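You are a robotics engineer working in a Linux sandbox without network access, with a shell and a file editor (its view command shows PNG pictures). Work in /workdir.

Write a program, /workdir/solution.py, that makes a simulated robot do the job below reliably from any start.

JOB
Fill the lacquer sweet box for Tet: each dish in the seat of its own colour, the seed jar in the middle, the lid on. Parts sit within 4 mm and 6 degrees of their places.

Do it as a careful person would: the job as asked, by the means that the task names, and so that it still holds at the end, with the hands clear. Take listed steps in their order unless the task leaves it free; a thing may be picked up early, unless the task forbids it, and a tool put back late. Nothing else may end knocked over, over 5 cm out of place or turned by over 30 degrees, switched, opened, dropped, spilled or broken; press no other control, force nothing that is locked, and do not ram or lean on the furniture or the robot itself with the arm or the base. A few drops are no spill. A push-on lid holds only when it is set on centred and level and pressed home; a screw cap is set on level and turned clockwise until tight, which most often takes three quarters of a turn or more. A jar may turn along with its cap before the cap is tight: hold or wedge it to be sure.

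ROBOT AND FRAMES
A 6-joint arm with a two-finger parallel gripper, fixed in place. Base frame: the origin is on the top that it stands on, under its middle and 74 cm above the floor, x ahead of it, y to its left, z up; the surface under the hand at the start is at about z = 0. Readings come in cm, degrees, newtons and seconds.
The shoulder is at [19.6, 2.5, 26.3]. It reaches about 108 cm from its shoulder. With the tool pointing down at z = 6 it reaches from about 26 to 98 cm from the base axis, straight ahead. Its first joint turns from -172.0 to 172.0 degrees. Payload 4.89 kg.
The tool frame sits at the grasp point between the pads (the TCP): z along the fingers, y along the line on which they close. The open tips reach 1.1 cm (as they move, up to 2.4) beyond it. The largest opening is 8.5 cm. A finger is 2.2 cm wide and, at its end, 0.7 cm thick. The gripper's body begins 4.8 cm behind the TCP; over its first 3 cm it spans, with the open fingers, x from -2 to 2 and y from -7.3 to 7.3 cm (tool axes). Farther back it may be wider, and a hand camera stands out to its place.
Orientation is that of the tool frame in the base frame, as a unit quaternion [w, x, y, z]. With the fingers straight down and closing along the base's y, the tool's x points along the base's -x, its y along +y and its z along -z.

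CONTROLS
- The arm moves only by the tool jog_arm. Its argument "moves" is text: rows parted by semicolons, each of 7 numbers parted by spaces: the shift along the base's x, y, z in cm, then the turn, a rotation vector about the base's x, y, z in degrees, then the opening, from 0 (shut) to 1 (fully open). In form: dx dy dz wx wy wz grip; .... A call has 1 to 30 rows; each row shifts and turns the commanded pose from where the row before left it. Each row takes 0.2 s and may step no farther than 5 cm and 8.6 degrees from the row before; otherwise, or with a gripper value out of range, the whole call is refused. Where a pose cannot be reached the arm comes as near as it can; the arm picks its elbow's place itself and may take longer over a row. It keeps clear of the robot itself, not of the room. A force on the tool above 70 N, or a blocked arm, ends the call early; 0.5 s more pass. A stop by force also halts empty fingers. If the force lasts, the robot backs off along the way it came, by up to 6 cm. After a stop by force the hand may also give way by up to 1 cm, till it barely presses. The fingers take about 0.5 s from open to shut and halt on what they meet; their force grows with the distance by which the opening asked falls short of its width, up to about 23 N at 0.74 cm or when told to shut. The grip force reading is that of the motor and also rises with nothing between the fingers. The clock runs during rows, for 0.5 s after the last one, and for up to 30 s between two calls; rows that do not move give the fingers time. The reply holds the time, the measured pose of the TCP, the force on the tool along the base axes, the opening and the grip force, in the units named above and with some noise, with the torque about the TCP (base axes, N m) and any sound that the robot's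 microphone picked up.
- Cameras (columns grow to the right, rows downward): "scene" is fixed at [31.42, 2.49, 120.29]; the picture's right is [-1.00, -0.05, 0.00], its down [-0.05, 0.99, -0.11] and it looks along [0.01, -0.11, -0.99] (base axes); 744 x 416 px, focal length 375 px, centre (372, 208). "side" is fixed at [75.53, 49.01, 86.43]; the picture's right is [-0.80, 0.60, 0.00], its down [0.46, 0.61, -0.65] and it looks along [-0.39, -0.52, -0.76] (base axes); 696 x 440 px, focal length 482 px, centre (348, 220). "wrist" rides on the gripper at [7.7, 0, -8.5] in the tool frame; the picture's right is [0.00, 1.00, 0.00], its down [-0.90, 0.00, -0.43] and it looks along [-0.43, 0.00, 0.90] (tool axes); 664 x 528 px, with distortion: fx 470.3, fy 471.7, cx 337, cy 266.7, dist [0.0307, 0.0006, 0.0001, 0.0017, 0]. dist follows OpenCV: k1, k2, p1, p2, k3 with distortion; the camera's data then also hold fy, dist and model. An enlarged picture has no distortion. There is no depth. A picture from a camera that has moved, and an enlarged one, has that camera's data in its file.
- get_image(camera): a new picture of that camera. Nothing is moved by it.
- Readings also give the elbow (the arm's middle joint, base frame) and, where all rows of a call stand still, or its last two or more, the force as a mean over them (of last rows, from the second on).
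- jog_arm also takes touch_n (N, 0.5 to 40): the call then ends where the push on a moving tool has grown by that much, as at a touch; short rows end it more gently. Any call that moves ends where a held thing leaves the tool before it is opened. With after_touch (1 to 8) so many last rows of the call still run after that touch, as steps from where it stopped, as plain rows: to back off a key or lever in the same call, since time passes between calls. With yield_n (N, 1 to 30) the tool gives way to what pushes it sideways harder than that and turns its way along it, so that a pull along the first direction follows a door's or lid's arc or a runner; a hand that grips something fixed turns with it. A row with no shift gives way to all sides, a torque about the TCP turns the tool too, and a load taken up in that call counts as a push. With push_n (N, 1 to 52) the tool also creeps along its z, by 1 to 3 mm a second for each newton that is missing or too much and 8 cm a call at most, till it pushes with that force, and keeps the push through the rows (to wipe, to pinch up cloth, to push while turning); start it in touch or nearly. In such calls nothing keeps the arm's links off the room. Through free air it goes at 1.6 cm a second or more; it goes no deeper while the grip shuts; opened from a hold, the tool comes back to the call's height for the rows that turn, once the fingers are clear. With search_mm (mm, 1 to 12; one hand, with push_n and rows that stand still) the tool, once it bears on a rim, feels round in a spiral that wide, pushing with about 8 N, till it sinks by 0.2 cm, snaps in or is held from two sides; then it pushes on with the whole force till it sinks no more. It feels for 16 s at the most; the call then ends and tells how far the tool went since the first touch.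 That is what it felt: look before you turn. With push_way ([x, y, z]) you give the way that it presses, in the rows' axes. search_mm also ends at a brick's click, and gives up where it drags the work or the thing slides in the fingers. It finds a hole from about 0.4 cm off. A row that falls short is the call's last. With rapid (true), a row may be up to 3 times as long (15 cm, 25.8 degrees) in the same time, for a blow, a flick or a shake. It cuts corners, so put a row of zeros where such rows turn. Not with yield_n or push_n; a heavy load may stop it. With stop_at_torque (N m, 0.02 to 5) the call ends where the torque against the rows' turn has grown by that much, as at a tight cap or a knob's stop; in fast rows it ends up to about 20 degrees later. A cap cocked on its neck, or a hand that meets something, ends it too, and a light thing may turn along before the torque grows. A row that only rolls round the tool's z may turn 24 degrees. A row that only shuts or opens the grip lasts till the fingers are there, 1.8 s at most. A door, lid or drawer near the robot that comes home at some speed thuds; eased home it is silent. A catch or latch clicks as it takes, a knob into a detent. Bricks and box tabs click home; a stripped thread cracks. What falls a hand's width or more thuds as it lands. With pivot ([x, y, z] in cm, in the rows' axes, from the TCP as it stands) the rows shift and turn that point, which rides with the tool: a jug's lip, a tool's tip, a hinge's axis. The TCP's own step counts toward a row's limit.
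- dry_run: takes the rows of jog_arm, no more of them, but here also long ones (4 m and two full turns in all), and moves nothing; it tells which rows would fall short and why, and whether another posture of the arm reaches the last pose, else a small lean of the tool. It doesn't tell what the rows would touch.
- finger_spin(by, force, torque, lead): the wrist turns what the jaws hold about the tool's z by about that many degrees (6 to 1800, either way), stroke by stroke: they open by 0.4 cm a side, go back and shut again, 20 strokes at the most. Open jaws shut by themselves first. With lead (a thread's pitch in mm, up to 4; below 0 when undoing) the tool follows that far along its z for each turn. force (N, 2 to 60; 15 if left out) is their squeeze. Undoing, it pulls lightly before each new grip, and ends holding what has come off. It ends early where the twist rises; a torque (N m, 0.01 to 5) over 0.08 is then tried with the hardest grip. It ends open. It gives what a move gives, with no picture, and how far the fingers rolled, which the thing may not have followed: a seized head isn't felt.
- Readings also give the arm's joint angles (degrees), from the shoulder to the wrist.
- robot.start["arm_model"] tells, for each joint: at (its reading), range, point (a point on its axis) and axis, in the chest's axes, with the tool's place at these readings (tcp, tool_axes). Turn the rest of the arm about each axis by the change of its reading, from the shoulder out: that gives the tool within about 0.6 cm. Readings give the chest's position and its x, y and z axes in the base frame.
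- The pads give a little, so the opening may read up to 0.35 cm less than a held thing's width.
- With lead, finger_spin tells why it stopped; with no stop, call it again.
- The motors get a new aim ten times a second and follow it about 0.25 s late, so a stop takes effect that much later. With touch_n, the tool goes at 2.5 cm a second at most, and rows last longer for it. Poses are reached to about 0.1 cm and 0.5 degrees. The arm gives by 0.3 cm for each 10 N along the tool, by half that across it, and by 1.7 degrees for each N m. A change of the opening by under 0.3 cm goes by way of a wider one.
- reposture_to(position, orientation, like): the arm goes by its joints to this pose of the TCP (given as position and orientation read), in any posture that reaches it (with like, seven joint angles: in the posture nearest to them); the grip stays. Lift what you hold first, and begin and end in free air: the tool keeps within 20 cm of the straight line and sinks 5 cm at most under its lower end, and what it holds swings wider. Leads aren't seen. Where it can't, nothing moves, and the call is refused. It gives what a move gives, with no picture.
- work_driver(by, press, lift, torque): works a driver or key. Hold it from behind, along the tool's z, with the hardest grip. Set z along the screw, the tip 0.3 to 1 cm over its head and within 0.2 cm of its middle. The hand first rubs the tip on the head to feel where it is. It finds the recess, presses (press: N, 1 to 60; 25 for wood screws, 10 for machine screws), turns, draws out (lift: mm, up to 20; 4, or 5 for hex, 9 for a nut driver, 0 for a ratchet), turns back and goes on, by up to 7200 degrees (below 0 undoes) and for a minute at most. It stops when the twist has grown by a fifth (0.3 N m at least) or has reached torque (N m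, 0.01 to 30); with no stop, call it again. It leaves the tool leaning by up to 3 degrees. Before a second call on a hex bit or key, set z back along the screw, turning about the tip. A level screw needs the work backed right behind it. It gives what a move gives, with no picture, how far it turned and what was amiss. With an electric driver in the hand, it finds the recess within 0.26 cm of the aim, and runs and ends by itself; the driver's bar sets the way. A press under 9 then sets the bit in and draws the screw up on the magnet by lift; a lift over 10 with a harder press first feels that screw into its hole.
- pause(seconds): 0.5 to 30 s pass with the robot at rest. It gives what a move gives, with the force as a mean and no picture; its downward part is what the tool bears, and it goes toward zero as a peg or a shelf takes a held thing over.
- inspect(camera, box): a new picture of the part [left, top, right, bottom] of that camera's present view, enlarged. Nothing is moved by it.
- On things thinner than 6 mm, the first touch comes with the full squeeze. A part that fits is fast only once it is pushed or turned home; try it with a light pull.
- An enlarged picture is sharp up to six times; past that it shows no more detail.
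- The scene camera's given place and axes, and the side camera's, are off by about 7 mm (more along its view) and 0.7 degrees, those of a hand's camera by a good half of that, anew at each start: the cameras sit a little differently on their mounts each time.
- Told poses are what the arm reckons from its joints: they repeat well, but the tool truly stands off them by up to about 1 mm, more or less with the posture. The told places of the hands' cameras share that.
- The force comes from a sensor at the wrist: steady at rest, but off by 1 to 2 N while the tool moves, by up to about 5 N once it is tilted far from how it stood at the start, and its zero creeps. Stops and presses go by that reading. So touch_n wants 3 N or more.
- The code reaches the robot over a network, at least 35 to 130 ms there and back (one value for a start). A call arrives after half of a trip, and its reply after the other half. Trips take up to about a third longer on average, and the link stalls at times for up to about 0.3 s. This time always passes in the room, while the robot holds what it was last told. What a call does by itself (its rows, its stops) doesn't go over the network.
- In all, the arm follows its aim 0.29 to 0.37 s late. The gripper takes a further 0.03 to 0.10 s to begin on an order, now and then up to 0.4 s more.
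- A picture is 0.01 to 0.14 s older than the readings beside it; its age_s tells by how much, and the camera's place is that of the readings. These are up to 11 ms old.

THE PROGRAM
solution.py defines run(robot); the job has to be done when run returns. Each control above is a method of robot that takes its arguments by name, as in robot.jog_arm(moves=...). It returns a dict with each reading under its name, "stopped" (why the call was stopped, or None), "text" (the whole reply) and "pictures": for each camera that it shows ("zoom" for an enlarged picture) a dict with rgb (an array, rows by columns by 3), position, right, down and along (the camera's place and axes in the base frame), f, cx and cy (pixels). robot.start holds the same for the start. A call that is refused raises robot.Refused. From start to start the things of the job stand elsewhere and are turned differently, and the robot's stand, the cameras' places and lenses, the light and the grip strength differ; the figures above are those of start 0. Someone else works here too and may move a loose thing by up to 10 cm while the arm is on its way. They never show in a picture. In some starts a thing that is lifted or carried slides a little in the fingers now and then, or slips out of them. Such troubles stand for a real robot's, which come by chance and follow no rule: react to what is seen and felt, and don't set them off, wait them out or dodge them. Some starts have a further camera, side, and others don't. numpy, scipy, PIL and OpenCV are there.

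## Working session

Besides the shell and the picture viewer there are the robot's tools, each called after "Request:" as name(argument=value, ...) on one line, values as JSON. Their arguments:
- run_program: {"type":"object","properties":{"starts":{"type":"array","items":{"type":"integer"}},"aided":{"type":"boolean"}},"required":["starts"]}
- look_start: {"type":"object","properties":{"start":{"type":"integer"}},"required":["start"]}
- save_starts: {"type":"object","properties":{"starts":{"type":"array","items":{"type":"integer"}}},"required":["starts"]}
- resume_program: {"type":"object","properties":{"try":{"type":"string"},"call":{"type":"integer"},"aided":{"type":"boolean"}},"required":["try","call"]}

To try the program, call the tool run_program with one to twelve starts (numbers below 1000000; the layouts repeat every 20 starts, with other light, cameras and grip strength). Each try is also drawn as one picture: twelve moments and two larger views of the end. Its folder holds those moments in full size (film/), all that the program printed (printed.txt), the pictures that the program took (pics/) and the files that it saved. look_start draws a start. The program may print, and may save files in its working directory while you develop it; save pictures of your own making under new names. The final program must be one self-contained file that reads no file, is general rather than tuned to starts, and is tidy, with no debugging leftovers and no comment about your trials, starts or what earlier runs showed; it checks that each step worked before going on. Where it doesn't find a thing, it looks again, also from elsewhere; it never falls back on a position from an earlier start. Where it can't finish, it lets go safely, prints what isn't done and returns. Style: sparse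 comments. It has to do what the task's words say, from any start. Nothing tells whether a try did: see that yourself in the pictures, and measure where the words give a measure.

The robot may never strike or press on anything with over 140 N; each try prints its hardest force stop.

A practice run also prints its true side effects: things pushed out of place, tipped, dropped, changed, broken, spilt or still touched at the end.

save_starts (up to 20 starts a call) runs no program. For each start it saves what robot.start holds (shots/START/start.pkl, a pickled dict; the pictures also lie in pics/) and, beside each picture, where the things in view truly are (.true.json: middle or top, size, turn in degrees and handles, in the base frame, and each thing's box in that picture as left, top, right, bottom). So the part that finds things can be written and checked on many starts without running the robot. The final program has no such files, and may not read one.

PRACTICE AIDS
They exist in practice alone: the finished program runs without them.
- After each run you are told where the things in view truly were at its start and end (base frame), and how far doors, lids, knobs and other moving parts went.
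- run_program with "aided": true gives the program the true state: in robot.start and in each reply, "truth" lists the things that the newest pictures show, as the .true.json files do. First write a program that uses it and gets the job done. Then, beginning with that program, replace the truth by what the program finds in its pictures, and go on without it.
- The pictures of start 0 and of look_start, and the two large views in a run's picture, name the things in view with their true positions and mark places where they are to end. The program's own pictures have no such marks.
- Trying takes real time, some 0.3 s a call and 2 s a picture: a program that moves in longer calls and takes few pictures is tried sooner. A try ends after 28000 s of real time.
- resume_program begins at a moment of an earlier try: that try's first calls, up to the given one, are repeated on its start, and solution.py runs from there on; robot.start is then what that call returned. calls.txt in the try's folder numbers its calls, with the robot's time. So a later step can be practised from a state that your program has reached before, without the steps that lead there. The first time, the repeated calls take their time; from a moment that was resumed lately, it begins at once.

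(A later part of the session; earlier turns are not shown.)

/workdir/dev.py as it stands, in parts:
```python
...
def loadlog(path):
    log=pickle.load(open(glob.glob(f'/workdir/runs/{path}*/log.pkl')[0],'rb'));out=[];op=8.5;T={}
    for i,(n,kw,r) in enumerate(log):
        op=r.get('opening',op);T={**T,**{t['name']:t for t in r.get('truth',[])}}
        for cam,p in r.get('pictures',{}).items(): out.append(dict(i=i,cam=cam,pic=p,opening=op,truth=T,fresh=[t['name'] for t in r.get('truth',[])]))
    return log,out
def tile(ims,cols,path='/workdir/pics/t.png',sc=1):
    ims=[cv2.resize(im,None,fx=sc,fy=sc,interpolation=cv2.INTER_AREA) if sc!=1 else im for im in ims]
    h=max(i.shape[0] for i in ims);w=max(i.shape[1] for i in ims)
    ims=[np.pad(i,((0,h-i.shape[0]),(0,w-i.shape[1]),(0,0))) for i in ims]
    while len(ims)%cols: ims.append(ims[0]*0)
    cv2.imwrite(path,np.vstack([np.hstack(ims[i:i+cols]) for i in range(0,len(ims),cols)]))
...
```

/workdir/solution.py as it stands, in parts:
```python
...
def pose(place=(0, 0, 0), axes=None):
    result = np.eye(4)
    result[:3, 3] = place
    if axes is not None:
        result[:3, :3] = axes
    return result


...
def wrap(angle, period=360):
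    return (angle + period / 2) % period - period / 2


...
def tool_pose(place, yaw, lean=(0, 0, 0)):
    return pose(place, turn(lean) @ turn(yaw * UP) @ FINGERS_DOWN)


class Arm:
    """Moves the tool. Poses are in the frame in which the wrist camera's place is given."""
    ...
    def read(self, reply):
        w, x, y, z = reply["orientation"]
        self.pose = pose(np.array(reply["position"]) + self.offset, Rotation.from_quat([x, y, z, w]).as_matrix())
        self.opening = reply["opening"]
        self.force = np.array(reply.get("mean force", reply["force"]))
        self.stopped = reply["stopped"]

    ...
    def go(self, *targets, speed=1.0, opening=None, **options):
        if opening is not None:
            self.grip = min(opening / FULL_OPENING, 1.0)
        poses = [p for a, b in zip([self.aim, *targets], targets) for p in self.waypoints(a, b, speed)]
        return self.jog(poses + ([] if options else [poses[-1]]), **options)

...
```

Request:
run_program(starts=[0])

```text
start 0: the program ran to its end; ended at 31 s after 221 calls; force stops 0; side effects: none; picture: runs/005_start0/film.png
truly, at the start (base frame, cm): lacquer sweet box middle [33.0, -8.0, 1.6], turned 90.0 degrees; blue sweet dish middle [56.5, -59.2, 1.8], turned -116.0 degrees; red sweet dish middle [48.7, -44.9, 1.8], turned -127.0 degrees; white sweet dish middle [52.7, -23.8, 1.8], turned -98.0 degrees; green sweet dish middle [19.8, -32.0, 2.6], turned -14.0 degrees; pink sweet dish middle [17.5, -50.0, 2.6], turned -2.0 degrees; yellow sweet dish middle [32.0, -30.8, 2.6], turned 108.0 degrees; seed jar middle [51.8, 11.6, 2.8], turned 96.0 degrees; lacquer lid middle [31.6, 26.6, 5.4], turned 89.0 degrees; racket charging dock middle [7.0, -64.0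, 30.1], turned -180.0 degrees; bamboo board middle [27.5, -40.8, 0.6], turned 85.0 degrees
truly, at the end (base frame, cm): lacquer sweet box middle [33.0, -8.0, 1.6], turned 90.0 degrees; blue sweet dish middle [56.5, -59.2, 1.8], turned -116.0 degrees; red sweet dish middle [48.7, -44.9, 1.8], turned -127.0 degrees; white sweet dish middle [52.7, -23.8, 1.8], turned -98.0 degrees; green sweet dish middle [19.8, -32.0, 2.6], turned -14.0 degrees; pink sweet dish middle [17.5, -50.0, 2.6], turned -2.0 degrees; yellow sweet dish middle [32.0, -30.8, 2.6], turned 108.0 degrees; seed jar middle [51.8, 11.6, 2.8], turned 96.0 degrees; lacquer lid middle [31.6, 26.6, 5.4], turned 89.0 degrees; bamboo board middle [30.4, 23.1, 0.6], turned 89.0 degrees; bamboo board middle [27.5, -40.8, 0.6], turned 85.0 degrees
y -14
  yaw -150 roll -91  P  L  L  L  ok
  yaw -120 roll -61  P  L  L  L  ok
  yaw -90 roll -31  P  L  L  L  ok
  yaw -60 roll -1  P  L  L  L  ok
  yaw -30 roll 29  P  L  L  L  ok
  yaw 0 roll 59  P  L  L  L  ok
  yaw 30 roll 89  P  L  L  L  ok
  yaw 60 roll 119  P  L  L  L  ok
  yaw 90 roll 149  P  L  L  L  ok
  yaw 120 roll 175  P  P  P  P  P  P  ok
y -8
  yaw -150 roll -103  P  P  P  P  L  L  L 
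  yaw -120 roll -73  P  P  P  P  L  L  L 
  yaw -90 roll -43  P  P  P  P  L  L  L 
  yaw -60 roll -13  L  L  P  P  L  L  L 
  yaw -30 roll 17  P  P  P  P  L  L  L 
  yaw 0 roll 47  P  P  P  P  L  L  L 
  yaw 30 roll 77  P  P  P  P  L  L  L 
  yaw 60 roll 107  P  P  P  P  L  L  L 
  yaw 90 roll 137  P  P  P  P  L  L  L 
  yaw 120 roll 167  P  P  P  P  L  L  L 
y -3
  yaw -150 roll -113  P  P  P  P  P  L  L 
  yaw -120 roll -83  P  P  P  P  P  L  L 
  yaw -90 roll -53  P  P  P  P  P  L  L 
  yaw -60 roll -23  P  P  P  P  P  L  L 
  yaw -30 roll 7  P  P  P  P  P  L  L 
  yaw 0 roll 37  P  P  P  P  P  L  L 
  yaw 30 roll 67  P  P  P  P  P  L  L 
  yaw 60 roll 97  P  P  P  P  P  L  L 
  yaw 90 roll 127  P  P  P  P  P  L  L 
  yaw 120 roll 157  P  P  P  P  P  L  L 
would fall short: row 4, 5 (row 4: the arm would meet the robot's body; short by 3.0 cm and 4.0 degrees; another posture of the arm reaches the last pose)
(26.75, -8) -90  ok L  P  P  P  P  P 
would fall short: row 4, 5 (row 4: the arm would meet the robot's body; short by 3.0 cm and 4.0 degrees; another posture of the arm reaches the last pose)
(26.75, -8) 90  P  P  P  P  P  L  ok
would fall short: row 4, 5 (row 4: the arm would meet the robot's body; short by 3.9 cm and 3.0 degrees; another posture of the arm reaches the last pose)
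(26.75, -3) -90  L  P  P  P  P  P  P 
would fall short: row 4, 5 (row 4: the arm would meet the robot's body; short by 3.9 cm and 3.0 degrees; another posture of the arm reaches the last pose)
(26.75, -3) 90  P  P  P  P  P  P  L
```

```bash
cd /workdir; cat runs/005*/printed.txt | cut -c1-400
```

```text
y -14
  yaw -150 roll -91  P  L  L  L  ok
  yaw -120 roll -61  P  L  L  L  ok
  yaw -90 roll -31  P  L  L  L  ok
  yaw -60 roll -1  P  L  L  L  ok
  yaw -30 roll 29  P  L  L  L  ok
  yaw 0 roll 59  P  L  L  L  ok
  yaw 30 roll 89  P  L  L  L  ok
  yaw 60 roll 119  P  L  L  L  ok
  yaw 90 roll 149  P  L  L  L  ok
  yaw 120 roll 175  P  P  P  P  P  P  ok
y -8
  yaw -150 roll -103  P  P  P  P  L  L  L 
  yaw -120 roll -73  P  P  P  P  L  L  L 
  yaw -90 roll -43  P  P  P  P  L  L  L 
  yaw -60 roll -13  L  L  P  P  L  L  L 
  yaw -30 roll 17  P  P  P  P  L  L  L 
  yaw 0 roll 47  P  P  P  P  L  L  L 
  yaw 30 roll 77  P  P  P  P  L  L  L 
  yaw 60 roll 107  P  P  P  P  L  L  L 
  yaw 90 roll 137  P  P  P  P  L  L  L 
  yaw 120 roll 167  P  P  P  P  L  L  L 
y -3
  yaw -150 roll -113  P  P  P  P  P  L  L 
  yaw -120 roll -83  P  P  P  P  P  L  L 
  yaw -90 roll -53  P  P  P  P  P  L  L 
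  yaw -60 roll -23  P  P  P  P  P  L  L 
  yaw -30 roll 7  P  P  P  P  P  L  L 
  yaw 0 roll 37  P  P  P  P  P  L  L 
  yaw 30 roll 67  P  P  P  P  P  L  L 
  yaw 60 roll 97  P  P  P  P  P  L  L 
  yaw 90 roll 127  P  P  P  P  P  L  L 
  yaw 120 roll 157  P  P  P  P  P  L  L 
would fall short: row 4, 5 (row 4: the arm would meet the robot's body; short by 3.0 cm and 4.0 degrees; another posture of the arm reaches the last pose)
(26.75, -8) -90  ok L  P  P  P  P  P 
would fall short: row 4, 5 (row 4: the arm would meet the robot's body; short by 3.0 cm and 4.0 degrees; another posture of the arm reaches the last pose)
(26.75, -8) 90  P  P  P  P  P  L  ok
would fall short: row 4, 5 (row 4: the arm would meet the robot's body; short by 3.9 cm and 3.0 degrees; another posture of the arm reaches the last pose)
(26.75, -3) -90  L  P  P  P  P  P  P 
would fall short: row 4, 5 (row 4: the arm would meet the robot's body; short by 3.9 cm and 3.0 degrees; another posture of the arm reaches the last pose)
(26.75, -3) 90  P  P  P  P  P  P  L 
```

```bash
cd /workdir; python3 - <<'E'
from dev import *
log,P=loadlog('004')
W=[p for p in P if p['cam']=='wrist']
ims=[]
for k,(x,y) in ((8,(180,130)),(14,(330,150)),(36,(170,160)),(43,(340,140)),(36,(200,390)),(43,(300,400)),(50,(0,170)),(14,(300,400))):
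    im=W[k]['pic']['rgb'][y:y+125,x:x+160,::-1]
    ims.append(cv2.resize(im,None,fx=2.5,fy=2.5,interpolation=cv2.INTER_CUBIC))
tile(ims,4)
E
cat > exp3.py <<'E'

def run(robot):
    arm = Arm(robot)
    arm.go(tool_pose((45, -8, 30), -30), opening=5.4)
    r = robot.pause(seconds=.5)
    j = list(r["joint angles"]); print(j)
    like = [j[0], j[1] + 25, 0, j[3] - 35, j[4] + 120, -j[5], wrap(j[6] + 180)]
    for like in (like, [j[0], j[1] + 25, 0, j[3] - 35, -60, -j[5], wrap(j[6] + 180)]):
        try:
            r = robot.reposture_to(position=r["position"], orientation=r["orientation"], like=like)
            print(r["text"]); break
        except robot.Refused as e:
            print('refused', e)
    arm.read(r); arm.aim = arm.pose.copy()
    robot.get_image(camera="side")
    for roll in (30, -30, 60, -60):
        print(roll, robot.dry_run(moves="0 0 0 0 0 %d .6" % roll)["text"])
E
cat src/[a-c]_*.py exp3.py > solution.py
```

```text
(no output)
```

View /workdir/pics/t.png

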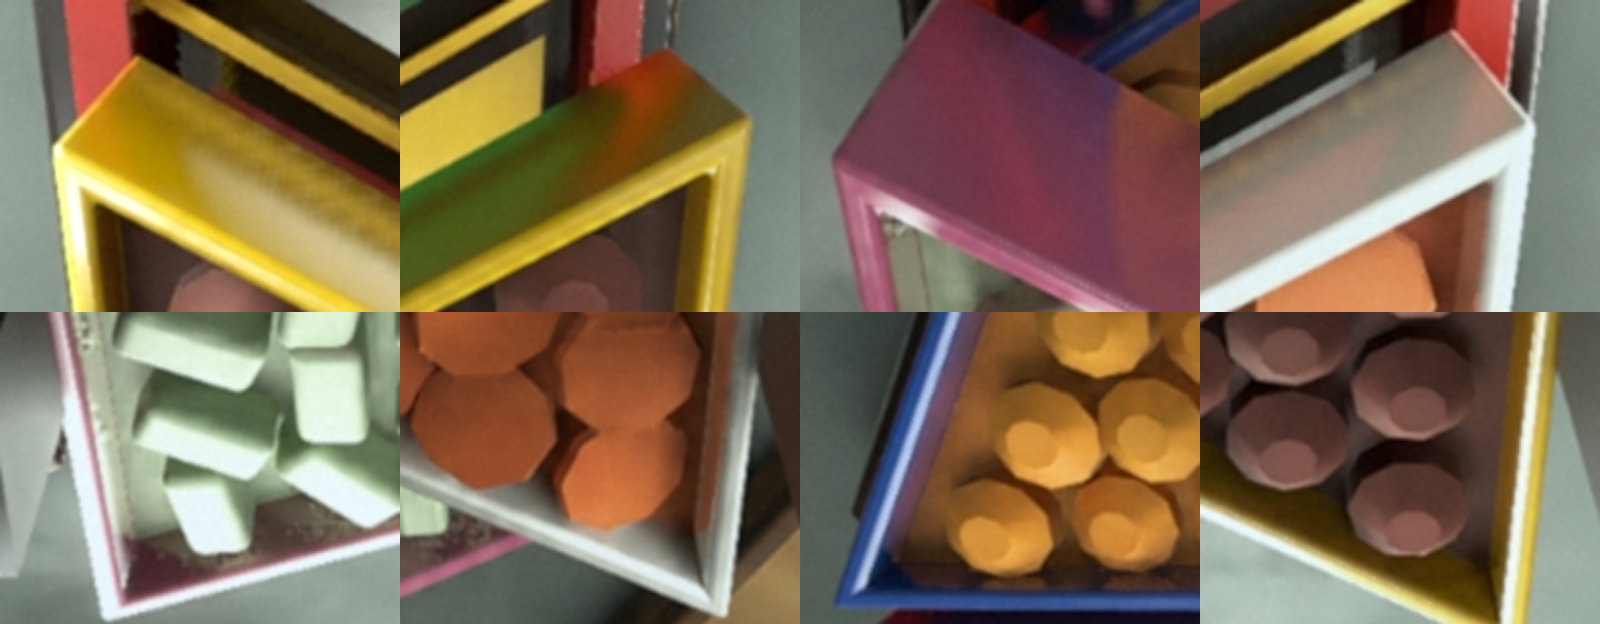

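Request:
run_program(starts=[0], aided=true)

```text
start 0: the program ran to its end; ended at 7 s after 8 calls; force stops 0; side effects: none; picture: runs/006_start0/film.png
truly, at the start (base frame, cm): lacquer sweet box middle [33.0, -8.0, 1.6], turned 90.0 degrees; blue sweet dish middle [56.5, -59.2, 1.8], turned -116.0 degrees; red sweet dish middle [48.7, -44.9, 1.8], turned -127.0 degrees; white sweet dish middle [52.7, -23.8, 1.8], turned -98.0 degrees; green sweet dish middle [19.8, -32.0, 2.6], turned -14.0 degrees; pink sweet dish middle [17.5, -50.0, 2.6], turned -2.0 degrees; yellow sweet dish middle [32.0, -30.8, 2.6], turned 108.0 degrees; seed jar middle [51.8, 11.6, 2.8], turned 96.0 degrees; lacquer lid middle [31.6, 26.6, 5.4], turned 89.0 degrees; racket charging dock middle [7.0, -64.0, 30.1], turned -180.0 degrees; bamboo board middle [27.5, -40.8, 0.6], turned 85.0 degrees
truly, at the end (base frame, cm): lacquer sweet box middle [33.0, -8.0, 1.6], turned 90.0 degrees; blue sweet dish middle [56.5, -59.2, 1.8], turned -116.0 degrees; red sweet dish middle [48.7, -44.9, 1.8], turned -127.0 degrees; white sweet dish middle [52.7, -23.8, 1.8], turned -98.0 degrees; green sweet dish middle [19.8, -32.0, 2.6], turned -14.0 degrees; pink sweet dish middle [17.5, -50.0, 2.6], turned -2.0 degrees; yellow sweet dish middle [32.0, -30.8, 2.6], turned 108.0 degrees; seed jar middle [51.8, 11.6, 2.8], turned 96.0 degrees; lacquer lid middle [31.6, 26.6, 5.4], turned 89.0 degrees
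[-31.3, -12.5, 0.0, 122.8, 110.0, 90.1, -1.4]
time: 6.0
position: [44.97, -8.02, 30.01]
orientation: [-0.002, 0.257, 0.966, 0.0]
force: [-0.1, -0.7, -0.3]
torque: [0.11, -0.01, 0.0]
opening: 5.4
gripper_force: 0.0
joint angles: [-31.3, -12.5, 0.0, 122.8, 110.0, 90.1, -1.4]
elbow: [-1.51, 5.42, 67.8]
chest position: [0.03, 0.01, 26.3]
chest axes: [[1.0, 0.0, 0.0], [0.0, 1.0, 0.0], [0.0, 0.0, 1.0]]
30 every row is in reach
-30 every row is in reach
60 every row is in reach
-60 every row is in reach
```

```bash
cd /workdir && ls -la && cat src/a_geometry.py
```

```text
total 120
drwxr-xr-x  7 agent agent  4096 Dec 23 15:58 .
drwxr-xr-x 22 root  root   4096 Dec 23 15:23 ..
-rw-r--r--  1 agent agent   601 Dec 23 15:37 cal0.pkl
-rw-r--r--  1 agent agent  1957 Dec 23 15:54 dev.py
-rw-r--r--  1 agent agent   792 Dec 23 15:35 dev0.py
-rw-r--r--  1 agent agent  3897 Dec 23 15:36 devfit.py
-rw-r--r--  1 agent agent  1307 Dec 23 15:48 devlog.py
-rw-r--r--  1 agent agent  5786 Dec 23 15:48 exp1.py
-rw-r--r--  1 agent agent  1377 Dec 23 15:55 exp2.py
-rw-r--r--  1 agent agent   738 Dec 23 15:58 exp3.py
-rw-r--r--  1 agent agent  1191 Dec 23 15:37 f1.py
-rw-r--r--  1 agent agent  1498 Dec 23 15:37 f2.py
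-rw-r--r--  1 agent agent  1012 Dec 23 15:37 f3.py
-rw-r--r--  1 agent agent   418 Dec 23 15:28 mont.py
drwxr-xr-x  2 agent agent  4096 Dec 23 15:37 pics
drwxr-xr-x  7 agent agent  4096 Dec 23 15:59 runs
drwxr-xr-x 22 agent agent  4096 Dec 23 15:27 shots
-rw-r--r--  1 agent agent   724 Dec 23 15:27 show.py
-rw-r--r--  1 agent agent 25226 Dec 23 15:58 solution.py
drwxr-xr-x  2 agent agent  4096 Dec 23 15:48 src
drwxr-xr-x  3 agent agent  4096 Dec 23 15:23 start0
-rw-r--r--  1 agent agent   636 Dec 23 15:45 t1.py
-rw-r--r--  1 agent agent   605 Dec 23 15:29 tile.py
"""Fill the lacquer sweet box: six dishes by colour, the seed jar, the lid. Lengths in cm."""
import itertools
from dataclasses import dataclass, field

import cv2
import numpy as np
from scipy.optimize import least_squares, linear_sum_assignment
from scipy.spatial.transform import Rotation

# ---------------------------------------------------------------- poses

UP = np.array([0.0, 0.0, 1.0])
FINGERS_DOWN = np.diag([-1.0, 1.0, -1.0])


def turn(vector):
    return Rotation.from_rotvec(vector, degrees=True).as_matrix()


def turn_vector(matrix):
    return Rotation.from_matrix(matrix).as_rotvec(degrees=True)


def pose(place=(0, 0, 0), axes=None):
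    result = np.eye(4)
    result[:3, 3] = place
    if axes is not None:
        result[:3, :3] = axes
    return result


def upright(x, y, z, yaw):
    return pose((x, y, z), turn(yaw * UP))


def step_pose(step):
    return pose(step[:3], turn(step[3:]))


def pose_step(matrix):
    return np.r_[matrix[:3, 3], turn_vector(matrix[:3, :3])]


def inverse(matrix):
    return np.linalg.inv(matrix)


def apply(matrix, points):
    return np.asarray(points) @ matrix[:3, :3].T + matrix[:3, 3]


def shifted(matrix, shift):
    return pose(shift) @ matrix


def at_height(matrix, z):
    return shifted(matrix, (z - matrix[2, 3]) * UP)


def yaw_of(matrix):
    return np.degrees(np.arctan2(matrix[1, 0] - matrix[0, 1], matrix[0, 0] + matrix[1, 1]))


def tilt_of(matrix):
    return np.degrees(np.arccos(np.clip(matrix[2, 2], -1, 1)))


def wrap(angle, period=360):
    return (angle + period / 2) % period - period / 2


def apart(a, b):
    return float(np.linalg.norm(a[:2, 3] - b[:2, 3]))


def unit(vector):
    return vector / (np.linalg.norm(vector, axis=-1, keepdims=True) + 1e-12)


def heading(angle):
    return np.stack([np.cos(np.radians(angle)), np.sin(np.radians(angle))], -1)


def lifted(points, z):
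    points = np.asarray(points, float)
    return np.concatenate([points, np.full(points.shape[:-1] + (1,), z)], -1)


# ---------------------------------------------------------------- the parts

FLOOR, WALL_TOP, RING_TOP = 1.6, 3.2, 2.4
SEAT_RADIUS, DISH_WIDTH, DISH_HEIGHT, DISH_WALL = 6.25, 5.3, 3.6, 0.25
JAR_WIDTH, JAR_HEIGHT = 5.5, 5.6
LID_TOP, KNOB_TOP, KNOB_WIDTH = 6.58, 9.1, 2.8
BOARD = 0.8

ANY, BRIGHT = np.zeros(3), np.full(3, 0.58)
RED, YELLOW = np.array([0.82, -0.41, -0.41]), np.array([0.0, 0.71, -0.71])
GOLD = np.array([0.41, 0.41, -0.82])


def hexagon(apothem):
    return apothem / np.cos(np.pi / 6) * heading(np.arange(30, 390, 60))


def circle(radius, count=24):
    return radius * heading(np.arange(count) * 360 / count)


def sector(inner, outer, gap):
    near, far = (np.array([inner, outer]) * 0.5 - gap) / np.cos(np.pi / 6)
    return np.array([(inner, -near), (outer, -far), (outer, far), (inner, near)])


def dish_outline(inset=0.0):
    return sector(3.6 + inset, 8.9 - inset, 0.25 + inset) - (SEAT_RADIUS, 0)


def spun(points, angle):
    return np.asarray(points) @ turn(angle * UP)[:2, :2].T


def prism(outline, low, high):
    """Bounding planes (normal, offset) of a convex, anticlockwise outline."""
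    along = unit(np.roll(outline, -1, 0) - outline)
    out = np.c_[along[:, 1], -along[:, 0]]
    return np.vstack([np.c_[lifted(out, 0), (out * outline).sum(1)], [0, 0, 1, high], [0, 0, -1, -low]])


def placed(planes, matrix):
    normals = planes[:, :3] @ matrix[:3, :3].T
    return np.c_[normals, planes[:, 3] + normals @ matrix[:3, 3]]


class Shape:
    """Short pieces of a part's edges. A piece's colour tells what its inner side has more of."""

    def __init__(self, name, level, period, radius, top):
        self.name, self.level, self.period, self.radius, self.top = name, level, period, radius, top
        self.middle, self.half, self.out, self.colour, self.face = np.zeros((5, 0, 3))
        self.key = np.zeros(0, bool)
        self.hollows, self.body = [], []

    def add(self, middle, half, out, colour, face=UP, key=True):
        for name, value in dict(middle=middle, half=half, out=out, colour=colour, face=face).items():
            setattr(self, name, np.vstack([getattr(self, name), np.broadcast_to(value, middle.shape)]))
        self.key = np.r_[self.key, [key] * len(middle)]

    def line(self, a, b, z, colour, length, foot=False):
        along = lifted(unit(b - a), 0)
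        span = np.linalg.norm(b - a) - 0.5
        count = max(1, round(span / length))
        out = np.cross(along, UP)
        middle = lifted(a, z) + along * (0.25 + (np.arange(count)[:, None] + 0.5) * span / count)
        self.add(middle, along * span / count / 2, out, colour, out if foot else UP, key=not foot)

    def loop(self, outline, z, colour, length, foot=False):
        for a, b in zip(outline, np.roll(outline, -1, 0)):
            self.line(a, b, z, colour, length, foot)

    def arc(self, centre, radius, angles, z, colour, length):
        out = lifted(heading(angles), 0)
        self.add(lifted(centre, z) + radius * out, np.cross(UP, out) * length / 2, out, colour)


def make_box():
    box = Shape("box", RING_TOP, 60, 12.3, WALL_TOP)
    box.loop(hexagon(9.7), WALL_TOP, RED, 1.3)
    box.loop(hexagon(9.0), WALL_TOP, -RED, 1.3)
    box.loop(hexagon(3.5), RING_TOP, RED, 1.0)
    box.arc((0, 0), 2.81, np.arange(0, 360, 20), RING_TOP, -RED, 0.4)
    box.hollows.append(prism(hexagon(3.55), 0, RING_TOP - 0.06))
    divider = np.array([(4.1, -0.15), (10.0, -0.15), (10.0, 0.15), (4.1, 0.15)])
    for angle in range(0, 360, 60):
        box.loop(spun(sector(4.1, 8.42, 0.74), angle), FLOOR + 0.04, BRIGHT, 1.3)
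        corners = spun(divider, angle + 30)
        box.line(corners[0], corners[1], RING_TOP, GOLD, 1.4)
        box.line(corners[2], corners[3], RING_TOP, GOLD, 1.4)
        box.hollows += [prism(corners, 0, RING_TOP - 0.06),
                        prism(spun(sector(8.95, 9.7, 0), angle), 0, WALL_TOP - 0.06)]
    box.body = [prism(hexagon(9.8), 0, WALL_TOP)]
    box.trace = [hexagon(9.7), hexagon(9.0), hexagon(3.5), circle(2.8)]
    box.trace += [spun(sector(3.8, 8.7, 0.45), angle) for angle in range(0, 360, 60)]
    return box


def make_dish():
    dish = Shape("dish", DISH_HEIGHT, 360, 5.6, DISH_HEIGHT)
    dish.loop(dish_outline(), DISH_HEIGHT, ANY, 1.0)
    dish.loop(dish_outline(DISH_WALL), DISH_HEIGHT, ANY, 1.0)
    dish.loop(dish_outline(), 0.0, ANY, 1.5, foot=True)
    dish.body = [prism(dish_outline(-0.08), 0, DISH_HEIGHT + 0.05)]
    dish.trace = [dish_outline(DISH_WALL / 2)]
    return dish


def make_jar():
    jar = Shape("jar", JAR_HEIGHT - 0.15, 0, 2.8, JAR_HEIGHT)
    jar.arc((0, 0), 2.75, np.arange(0, 360, 10), JAR_HEIGHT - 0.3, GOLD, 0.3)
    jar.arc((0, 0), 2.4, np.arange(5, 360, 10), JAR_HEIGHT, ANY, 0.3)
    jar.body = [prism(circle(2.85, 12), 0, JAR_HEIGHT)]
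    jar.trace = [circle(2.65)]
    return jar


def make_lid():
    lid = Shape("lid", LID_TOP, 60, 12.1, KNOB_TOP)
    lid.loop(hexagon(10.36), LID_TOP - 0.15, RED, 1.5)
    lid.arc((0, 0), 8.19, np.arange(0, 360, 7.5), LID_TOP, YELLOW, 0.6)
    lid.arc((0, 0), 7.95, np.arange(0, 360, 7.5), LID_TOP, -YELLOW, 0.6)
    corners = np.arange(30, 390, 60)
    for flower, petal in itertools.product(corners, corners):
        centre = 5.1 * heading(flower) + 0.94 * heading(petal)
        lid.arc(centre, 0.555, petal + np.array([-45, 0, 45]), LID_TOP, YELLOW, 0.12)
    lid.hollows = [prism(circle(1.55, 12), LID_TOP + 0.1, KNOB_TOP)]
    lid.body = [prism(hexagon(10.5), 0, LID_TOP)] + lid.hollows
    lid.trace = [hexagon(10.4), circle(8.07, 60)] + [circle(1.4) + 5.1 * heading(a) for a in corners]
    return lid


BOX, DISH, JAR, LID = make_box(), make_dish(), make_jar(), make_lid()


def tip_reach(opening):
    return float(np.interp(opening, [0, 3.4, 5.5, 6.8, 8.5], [2.41, 2.35, 2.02, 1.75, 1.13]))


def finger_bodies(opening):
    pad, tip = opening / 2 - 0.08, tip_reach(opening) + 0.1
    outline = np.array([(pad, -5), (8.5, -5), (pad + 2.0, tip - 2.2), (pad + 1.0, tip), (pad, tip)])
    return [placed(prism(outline, -1.25, 1.25), pose(axes=np.array([[0, 0, s], [s, 0, 0], [0, 1, 0]])))
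            for s in (1, -1)]
```

```bash
cd /workdir && cat src/b_vision.py src/c_arm.py
```

```text
# ---------------------------------------------------------------- pictures

CAMERA_ON_TOOL = pose((7.68, 0, -8.42), turn((0, -25.47, 0)) @ turn(90 * UP))


class View:
    """A picture and its camera; mount corrects the camera's given place."""

    def __init__(self, picture, mount=np.eye(4), opening=None):
        self.rgb = cv2.GaussianBlur(picture["rgb"].astype(np.float32), (0, 0), 0.7)
        self.given = pose(picture["position"], Rotation.from_matrix(
            np.array([picture["right"], picture["down"], picture["along"]]).T).as_matrix())
        self.focal = np.array([picture["f"], picture.get("fy", picture["f"])])
        self.centre = np.array([picture["cx"], picture["cy"]]) - 0.5
        self.dist = picture.get("dist", np.zeros(5))
        self.camera = self.given @ mount
        self.hand, self.fingers = None, []
        if opening is not None:
            self.hand = self.given @ inverse(CAMERA_ON_TOOL)
            self.fingers = [placed(body, self.hand) for body in finger_bodies(opening)]

    @property
    def eye(self):
        return self.camera[:3, 3]

    def project(self, points, camera=None):
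        local = apply(inverse(self.camera if camera is None else camera), points)
        depth = np.maximum(local[..., 2], 1e-3)
        x, y = np.clip(local[..., 0] / depth, -3, 3), np.clip(local[..., 1] / depth, -3, 3)
        k1, k2, p1, p2, k3 = self.dist
        r = x * x + y * y
        grow = 1 + r * (k1 + r * (k2 + r * k3))
        bent = np.stack([x * grow + 2 * p1 * x * y + p2 * (r + 2 * x * x),
                         y * grow + 2 * p2 * x * y + p1 * (r + 2 * y * y)], -1)
        return bent * self.focal + self.centre

    def pixel_size(self, point):
        return float((point - self.eye) @ self.camera[:3, 2] / self.focal[0])

    def inside(self, pixels, margin=3):
        return ((pixels > margin) & (pixels < np.array(self.rgb.shape[1::-1]) - 1 - margin)).all(-1)

    def sees(self, points, bodies=()):
        seen = self.inside(self.project(points))
        for planes in [*self.fingers, *bodies]:
            room = planes[:, 3] - planes[:, :3] @ self.eye
            rate = (points - self.eye) @ planes[:, :3].T + 1e-9
            enter = np.where(rate < 0, room / rate, 0).max(-1)
            leave = np.where(rate > 0, room / rate, 1).min(-1)
            seen &= enter >= np.minimum(leave, 1)
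        return seen

    def sample(self, pixels):
        grid = pixels.reshape(-1, pixels.shape[-2], 2).astype(np.float32)
        colours = cv2.remap(self.rgb, grid, None, cv2.INTER_LINEAR, borderMode=cv2.BORDER_REPLICATE)
        return colours.reshape(pixels.shape[:-1] + (3,))

    def colours(self, points, bodies=()):
        points = points[self.sees(points, bodies)]
        return self.sample(self.project(points)) if len(points) else np.zeros((0, 3))


def search(view, shape, centre, half, base=BOARD / 2, count=6):
    """Poses of the shape's outline that best match the edge directions, seen from above."""
    size = max(0.15, shape.radius / 36, half / 260)
    level = base + shape.level
    ticks = np.arange(-half - shape.radius, half + shape.radius, size)
    grid = lifted(np.stack(np.meshgrid(centre[0] + ticks, centre[1] + ticks), -1), level)
    pixels = view.project(grid)
    pixel = max(view.pixel_size(lifted(centre, level)), 0.02)
    smooth = cv2.GaussianBlur(view.rgb, (0, 0), max(0.1, 0.4 * size / pixel))
    flat = np.sqrt(cv2.remap(smooth, pixels.astype(np.float32), None, cv2.INTER_LINEAR) + 8)
    valid = view.sees(grid) if view.fingers else view.inside(pixels)
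    valid = cv2.erode(valid.astype(np.uint8), np.ones((3, 3), np.uint8))[..., None]
    gx, gy = (cv2.Sobel(flat, cv2.CV_32F, *order) / 8 * valid for order in ((1, 0), (0, 1)))
    xx, yy, xy = (cv2.GaussianBlur(m.sum(-1), (0, 0), 0.9) for m in (gx * gx, gy * gy, gx * gy))
    energy = xx + yy + 0.06
    channels = [cv2.GaussianBlur(m / energy, (0, 0), 0.7) for m in (xx - yy, 2 * xy)]

    points, angles = [], []
    for outline in shape.trace:
        for a, b in zip(outline, np.roll(outline, -1, 0)):
            n = int(np.linalg.norm(b - a) / size * 2) + 1
            points += list(a + (b - a) * (np.arange(n)[:, None] + 0.5) / n)
            angles += [np.arctan2(b[0] - a[0], a[1] - b[1])] * n
    reach = int(shape.radius / size) + 2
    best, best_yaw = np.full(energy.shape, -1.0, np.float32), np.zeros(energy.shape)
    for yaw in np.arange(0, shape.period or 1, 4 if shape.period == 360 else 3):
        cells = np.round(spun(points, yaw) / size).astype(int) + reach
        doubled = 2 * (np.array(angles) + np.radians(yaw))
        score = 0
        for channel, weights in zip(channels, (np.cos(doubled), np.sin(doubled))):
            kernel = np.zeros((2 * reach + 1,) * 2, np.float32)
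            np.add.at(kernel, (cells[:, 1], cells[:, 0]), weights / len(weights))
            score = score + cv2.filter2D(channel, -1, kernel, borderType=cv2.BORDER_CONSTANT)
        best_yaw[score > best] = yaw
        best = np.maximum(best, score)
    best[np.linalg.norm(grid[..., :2] - centre[:2], axis=-1) > half] = -1
    found = []
    while len(found) < count and best.max() > 0.22:
        row, column = np.unravel_index(best.argmax(), best.shape)
        found.append((float(best.max()), upright(*grid[row, column, :2], base, best_yaw[row, column])))
        cv2.circle(best, (int(column), int(row)), int(0.35 * shape.radius / size), -1, -1)
    return found


class Profiles:
    """Edge strength across each visible piece of a shape, and how the pieces move with its pose."""
    STEP = 0.25

    def __init__(self, view, shape, matrix, reach, bodies):
        axes = matrix[:3, :3]
        middle, half = apply(matrix, shape.middle), shape.half @ axes.T
        bodies = [*bodies, *(placed(planes, matrix) for planes in shape.hollows)]
        facing = (unit(view.eye - middle) * (shape.face @ axes.T)).sum(1)
        seen = (facing > 0.12) & view.sees(middle + half, bodies) & view.sees(middle - half, bodies)
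        self.key, self.count = shape.key[seen], int(seen.sum())
        if not self.count:
            return
        middle, half, local = middle[seen], half[seen], shape.middle[seen]
        along = view.project(middle[:, None] + half[:, None] * np.linspace(-1, 1, 9)[:, None])
        normal = unit(along[:, -1] - along[:, 0])[:, ::-1] * (1, -1)
        outward = view.project(middle + 0.01 * shape.out[seen] @ axes.T) - along[:, 4]
        normal *= np.sign((outward * normal).sum(1))[:, None]
        self.slope = np.stack([((view.project(apply(matrix @ step_pose(step), local)) - along[:, 4])
                                * normal).sum(1) / 0.01 for step in 0.01 * np.eye(6)], 1)
        self.zero = int(np.ceil(reach / self.STEP))
        offsets = np.arange(-self.zero - 2, self.zero + 3) * self.STEP
        colours = view.sample(along[:, :, None] + normal[:, None, None] * offsets[:, None])
        colours = np.sqrt(colours.reshape(self.count, 9, -1, 3).mean(1) + 8)
        change, colour = colours[:, :-4] - colours[:, 4:], shape.colour[seen]
        self.strength = np.where(colour.any(1)[:, None], np.maximum((change * colour[:, None]).sum(-1), 0),
                                 np.linalg.norm(change, axis=-1))

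    def score(self, steps, blur):
        merit = np.sqrt(self.strength + 0.1).astype(np.float32)
        merit = cv2.GaussianBlur(merit, (2 * int(3 * blur / self.STEP) + 1, 1), blur / self.STEP)
        index = np.round(steps @ self.slope.T / self.STEP).astype(int) + self.zero
        valid = (index >= 0) & (index < merit.shape[1])
        values = merit[np.arange(self.count), np.clip(index, 0, merit.shape[1] - 1)]
        return (np.where(valid, values, merit.min(1)) * np.where(self.key, 1, 0.6)).sum(1)

    def peaks(self):
        """Offset and weight of the strongest edge near each piece."""
        s = self.strength
        offsets = (np.arange(1, s.shape[1] - 1) - self.zero) * self.STEP
        is_peak = (s[:, 1:-1] > s[:, :-2]) & (s[:, 1:-1] >= s[:, 2:])
        merit = np.where(is_peak, s[:, 1:-1] * np.exp(-offsets ** 2 / 4), 0)
        rows, best = np.arange(self.count), merit.argmax(1)
        a, b, c = s[rows, best], s[rows, best + 1], s[rows, best + 2]
        offset = offsets[best] + self.STEP * np.clip(0.5 * (a - c) / np.minimum(a - 2 * b + c, -1e-6), -1, 1)
        weight = np.where(merit[rows, best] > 0.12, b * b / (b * b + 0.15), 0)
        return offset, weight * np.where(self.key, 1, 0.5)


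@dataclass
class Fit:
    pose: np.ndarray
    support: float = 0.0    # share of the visible edge pieces that lie on an edge in the picture
    seen: float = 0.0       # share of the pieces that are in view


def fit(views, shape, start, spread, bodies=(), carriers=None):
    """Fit a shape's edges to pictures. spread: how far (cm, degrees; own axes) it may be from start.

    With carriers, start and the result are relative to these frames, one for each view."""
    spread = np.asarray(spread, float) + 1e-6
    carriers = carriers or [np.eye(4)] * len(views)
    random = np.random.default_rng(0)
    matrix = start

    def profiles(reach):
        every = (Profiles(view, shape, carrier @ matrix, reach, bodies) for view, carrier in zip(views, carriers))
        return [p for p in every if p.count]

    for scale in (1.0, 0.4):
        measured = profiles(0)
        if not measured:
            return Fit(start)
        width = max(np.percentile(np.linalg.norm(p.slope * spread * scale, axis=1), 80) for p in measured)
        measured = profiles(min(2.5 * width + 2, 70))
        gone = pose_step(inverse(start) @ matrix)
        weight = 0.004 * sum(p.count for p in measured)
        mean, cover = np.zeros(6), np.diag((spread * scale) ** 2)
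        for blur in np.geomspace(max(min(width / 5, 2.5), 0.5), 0.5, 8):
            steps = np.vstack([mean, mean + random.standard_normal((700, 6)) @ np.linalg.cholesky(cover).T])
            score = sum(p.score(steps, blur) for p in measured) - weight * (((gone + steps) / spread) ** 2).sum(1)
            elite = steps[np.argsort(-score)[:35]]
            mean, cover = elite[:8].mean(0), 1.3 * np.cov(elite.T) + np.diag((0.01 * spread) ** 2)
        matrix = matrix @ step_pose(mean)

    for _ in range(3):
        measured = profiles(2.5)
        if not measured:
            return Fit(start)
        slope = np.vstack([p.slope for p in measured])
        offset, weight = np.hstack([p.peaks() for p in measured])
        gone, step = pose_step(inverse(start) @ matrix), np.zeros(6)
        for _ in range(6):
            trust = weight / (1 + ((offset - slope @ step) / 0.5) ** 2)
            step = np.linalg.solve(slope.T * trust @ slope + np.diag(spread ** -2),
                                   slope.T * trust @ offset - gone / spread ** 2)
        matrix = matrix @ step_pose(step)
    key = np.concatenate([p.key for p in measured])
    good = weight * (np.abs(offset - slope @ step) < 1.0)
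    return Fit(matrix, float(good[key].sum() / max(key.sum(), 1)), key.sum() / shape.key.sum() / len(views))


# ---------------------------------------------------------------- the arm

FULL_OPENING = 8.5
WRIST_LENGTH = 24.2
ROLL_LIMIT = 166


def lean_of(tool):
    """The turn that takes a tool pointing straight down to where this one points."""
    axis = np.cross(-UP, tool[:3, 2])
    return unit(axis) * np.degrees(np.arctan2(np.linalg.norm(axis), -tool[2, 2]))


def tool_yaw(tool):
    return yaw_of(turn(-lean_of(tool)) @ tool[:3, :3] @ FINGERS_DOWN)


def tool_pose(place, yaw, lean=(0, 0, 0)):
    return pose(place, turn(lean) @ turn(yaw * UP) @ FINGERS_DOWN)


class Arm:
    """Moves the tool. Poses are in the frame in which the wrist camera's place is given."""

    def __init__(self, robot):
        self.robot, start = robot, robot.start
        model = start["arm_model"]
        self.axis = np.array(model["point"][0][:2])
        out = np.array(model["point"][-1][:2]) - self.axis
        self.sidestep = float(out @ heading(model["at"][0] + 90))
        self.offset = np.zeros(3)
        self.read(start)
        self.aim = self.pose.copy()
        self.grip = min(self.opening / FULL_OPENING, 1.0)

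    def read(self, reply):
        w, x, y, z = reply["orientation"]
        self.pose = pose(np.array(reply["position"]) + self.offset, Rotation.from_quat([x, y, z, w]).as_matrix())
        self.opening = reply["opening"]
        self.force = np.array(reply.get("mean force", reply["force"]))
        self.stopped = reply["stopped"]

    def register(self, hand):
        change = hand[:3, 3] - self.pose[:3, 3]
        if np.linalg.norm(change) < 0.6:
            self.offset += change
            self.aim, self.pose = shifted(self.aim, change), hand.copy()

    def polar(self, place):
        out = place[:2] - self.axis
        return np.linalg.norm(out), np.degrees(np.arctan2(out[1], out[0]))

    def bearing(self, place):
        """Angle of the first joint when the wrist is over this place."""
        radius, angle = self.polar(place)
        return angle - np.degrees(np.arcsin(np.clip(self.sidestep / radius, -1, 1)))

    def roll(self, tool):
        return wrap(tool_yaw(tool) - self.bearing(tool[:3, 3] - WRIST_LENGTH * tool[:3, 2]))

    def path(self, a, b):
        """Poses from a to b, round the base, turning the way that the last joint allows."""
        ends = np.array([[*self.polar(p[:3, 3]), p[2, 3], tool_yaw(p), *lean_of(p)] for p in (a, b)])
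        swing = wrap(ends[1, 1] - ends[0, 1])
        twist = swing + self.roll(b) - self.roll(a)
        ends[1, 1] = ends[0, 1] + swing
        ends[1, 3] = ends[0, 3] + twist + wrap(ends[1, 3] - ends[0, 3] - twist)

        def at(share):
            radius, angle, z, yaw, *lean = ends[0] + share * (ends[1] - ends[0])
            return tool_pose(lifted(self.axis + radius * heading(angle), z), yaw, lean)
        return at

    def waypoints(self, a, b, speed):
        at = self.path(a, b)
        probe = [at(share) for share in np.linspace(0, 1, 13)]
        rows = np.abs(self.rows(a, probe[1:]))
        need = 12 * max(np.linalg.norm(rows[:, :3], axis=1).max() / 4.8,
                        np.linalg.norm(rows[:, 3:], axis=1).max() / 8.4) / speed
        if need < 0.4:
            return [b]
        ramp = min(2, int(need))
        pace = np.minimum(np.arange(1, int(need) + ramp + 3), ramp + 1).astype(float)
        pace = np.minimum(pace, pace[::-1])
        return [at(share) for share in np.cumsum(pace) / pace.sum()]

    @staticmethod
    def rows(start, poses):
        return np.array([np.r_[b[:3, 3] - a[:3, 3], turn_vector(b[:3, :3] @ a[:3, :3].T)]
                         for a, b in zip([start, *poses], poses)])

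    def text(self, start, poses):
        return ";".join(" ".join(f"{v:.4f}" for v in (*row, self.grip)) for row in self.rows(start, poses))

    def jog(self, poses, **options):
        """Run through the poses; False if the arm was stopped or fell short."""
        for part in np.array_split(np.array(poses), -(-len(poses) // 30)):
            self.read(self.robot.jog_arm(moves=self.text(self.aim, part), **options))
            miss = pose_step(inverse(part[-1]) @ self.pose)
            if self.stopped or np.linalg.norm(miss[:3]) > 0.7 or np.linalg.norm(miss[3:]) > 3:
                self.aim = self.pose.copy()
                return False
            self.aim = part[-1]
        return True

    def go(self, *targets, speed=1.0, opening=None, **options):
        if opening is not None:
            self.grip = min(opening / FULL_OPENING, 1.0)
        poses = [p for a, b in zip([self.aim, *targets], targets) for p in self.waypoints(a, b, speed)]
        return self.jog(poses + ([] if options else [poses[-1]]), **options)

    def set_opening(self, opening):
        self.grip = min(opening / FULL_OPENING, 1.0)
        self.jog([self.aim] * 3)

    def reaches(self, *targets):
        if any(abs(self.roll(target)) > ROLL_LIMIT for target in targets):
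            return False
        poses = []
        for a, b in zip([self.aim, *targets], targets):
            count = 1 if apart(a, b) < 8 and abs(self.roll(a) - self.roll(b)) < 40 else 5
            poses += map(self.path(a, b), np.arange(1, count + 1) / count)
        try:
            return "every row is in reach" in self.robot.dry_run(moves=self.text(self.aim, poses))["text"]
        except self.robot.Refused:
            return False
```

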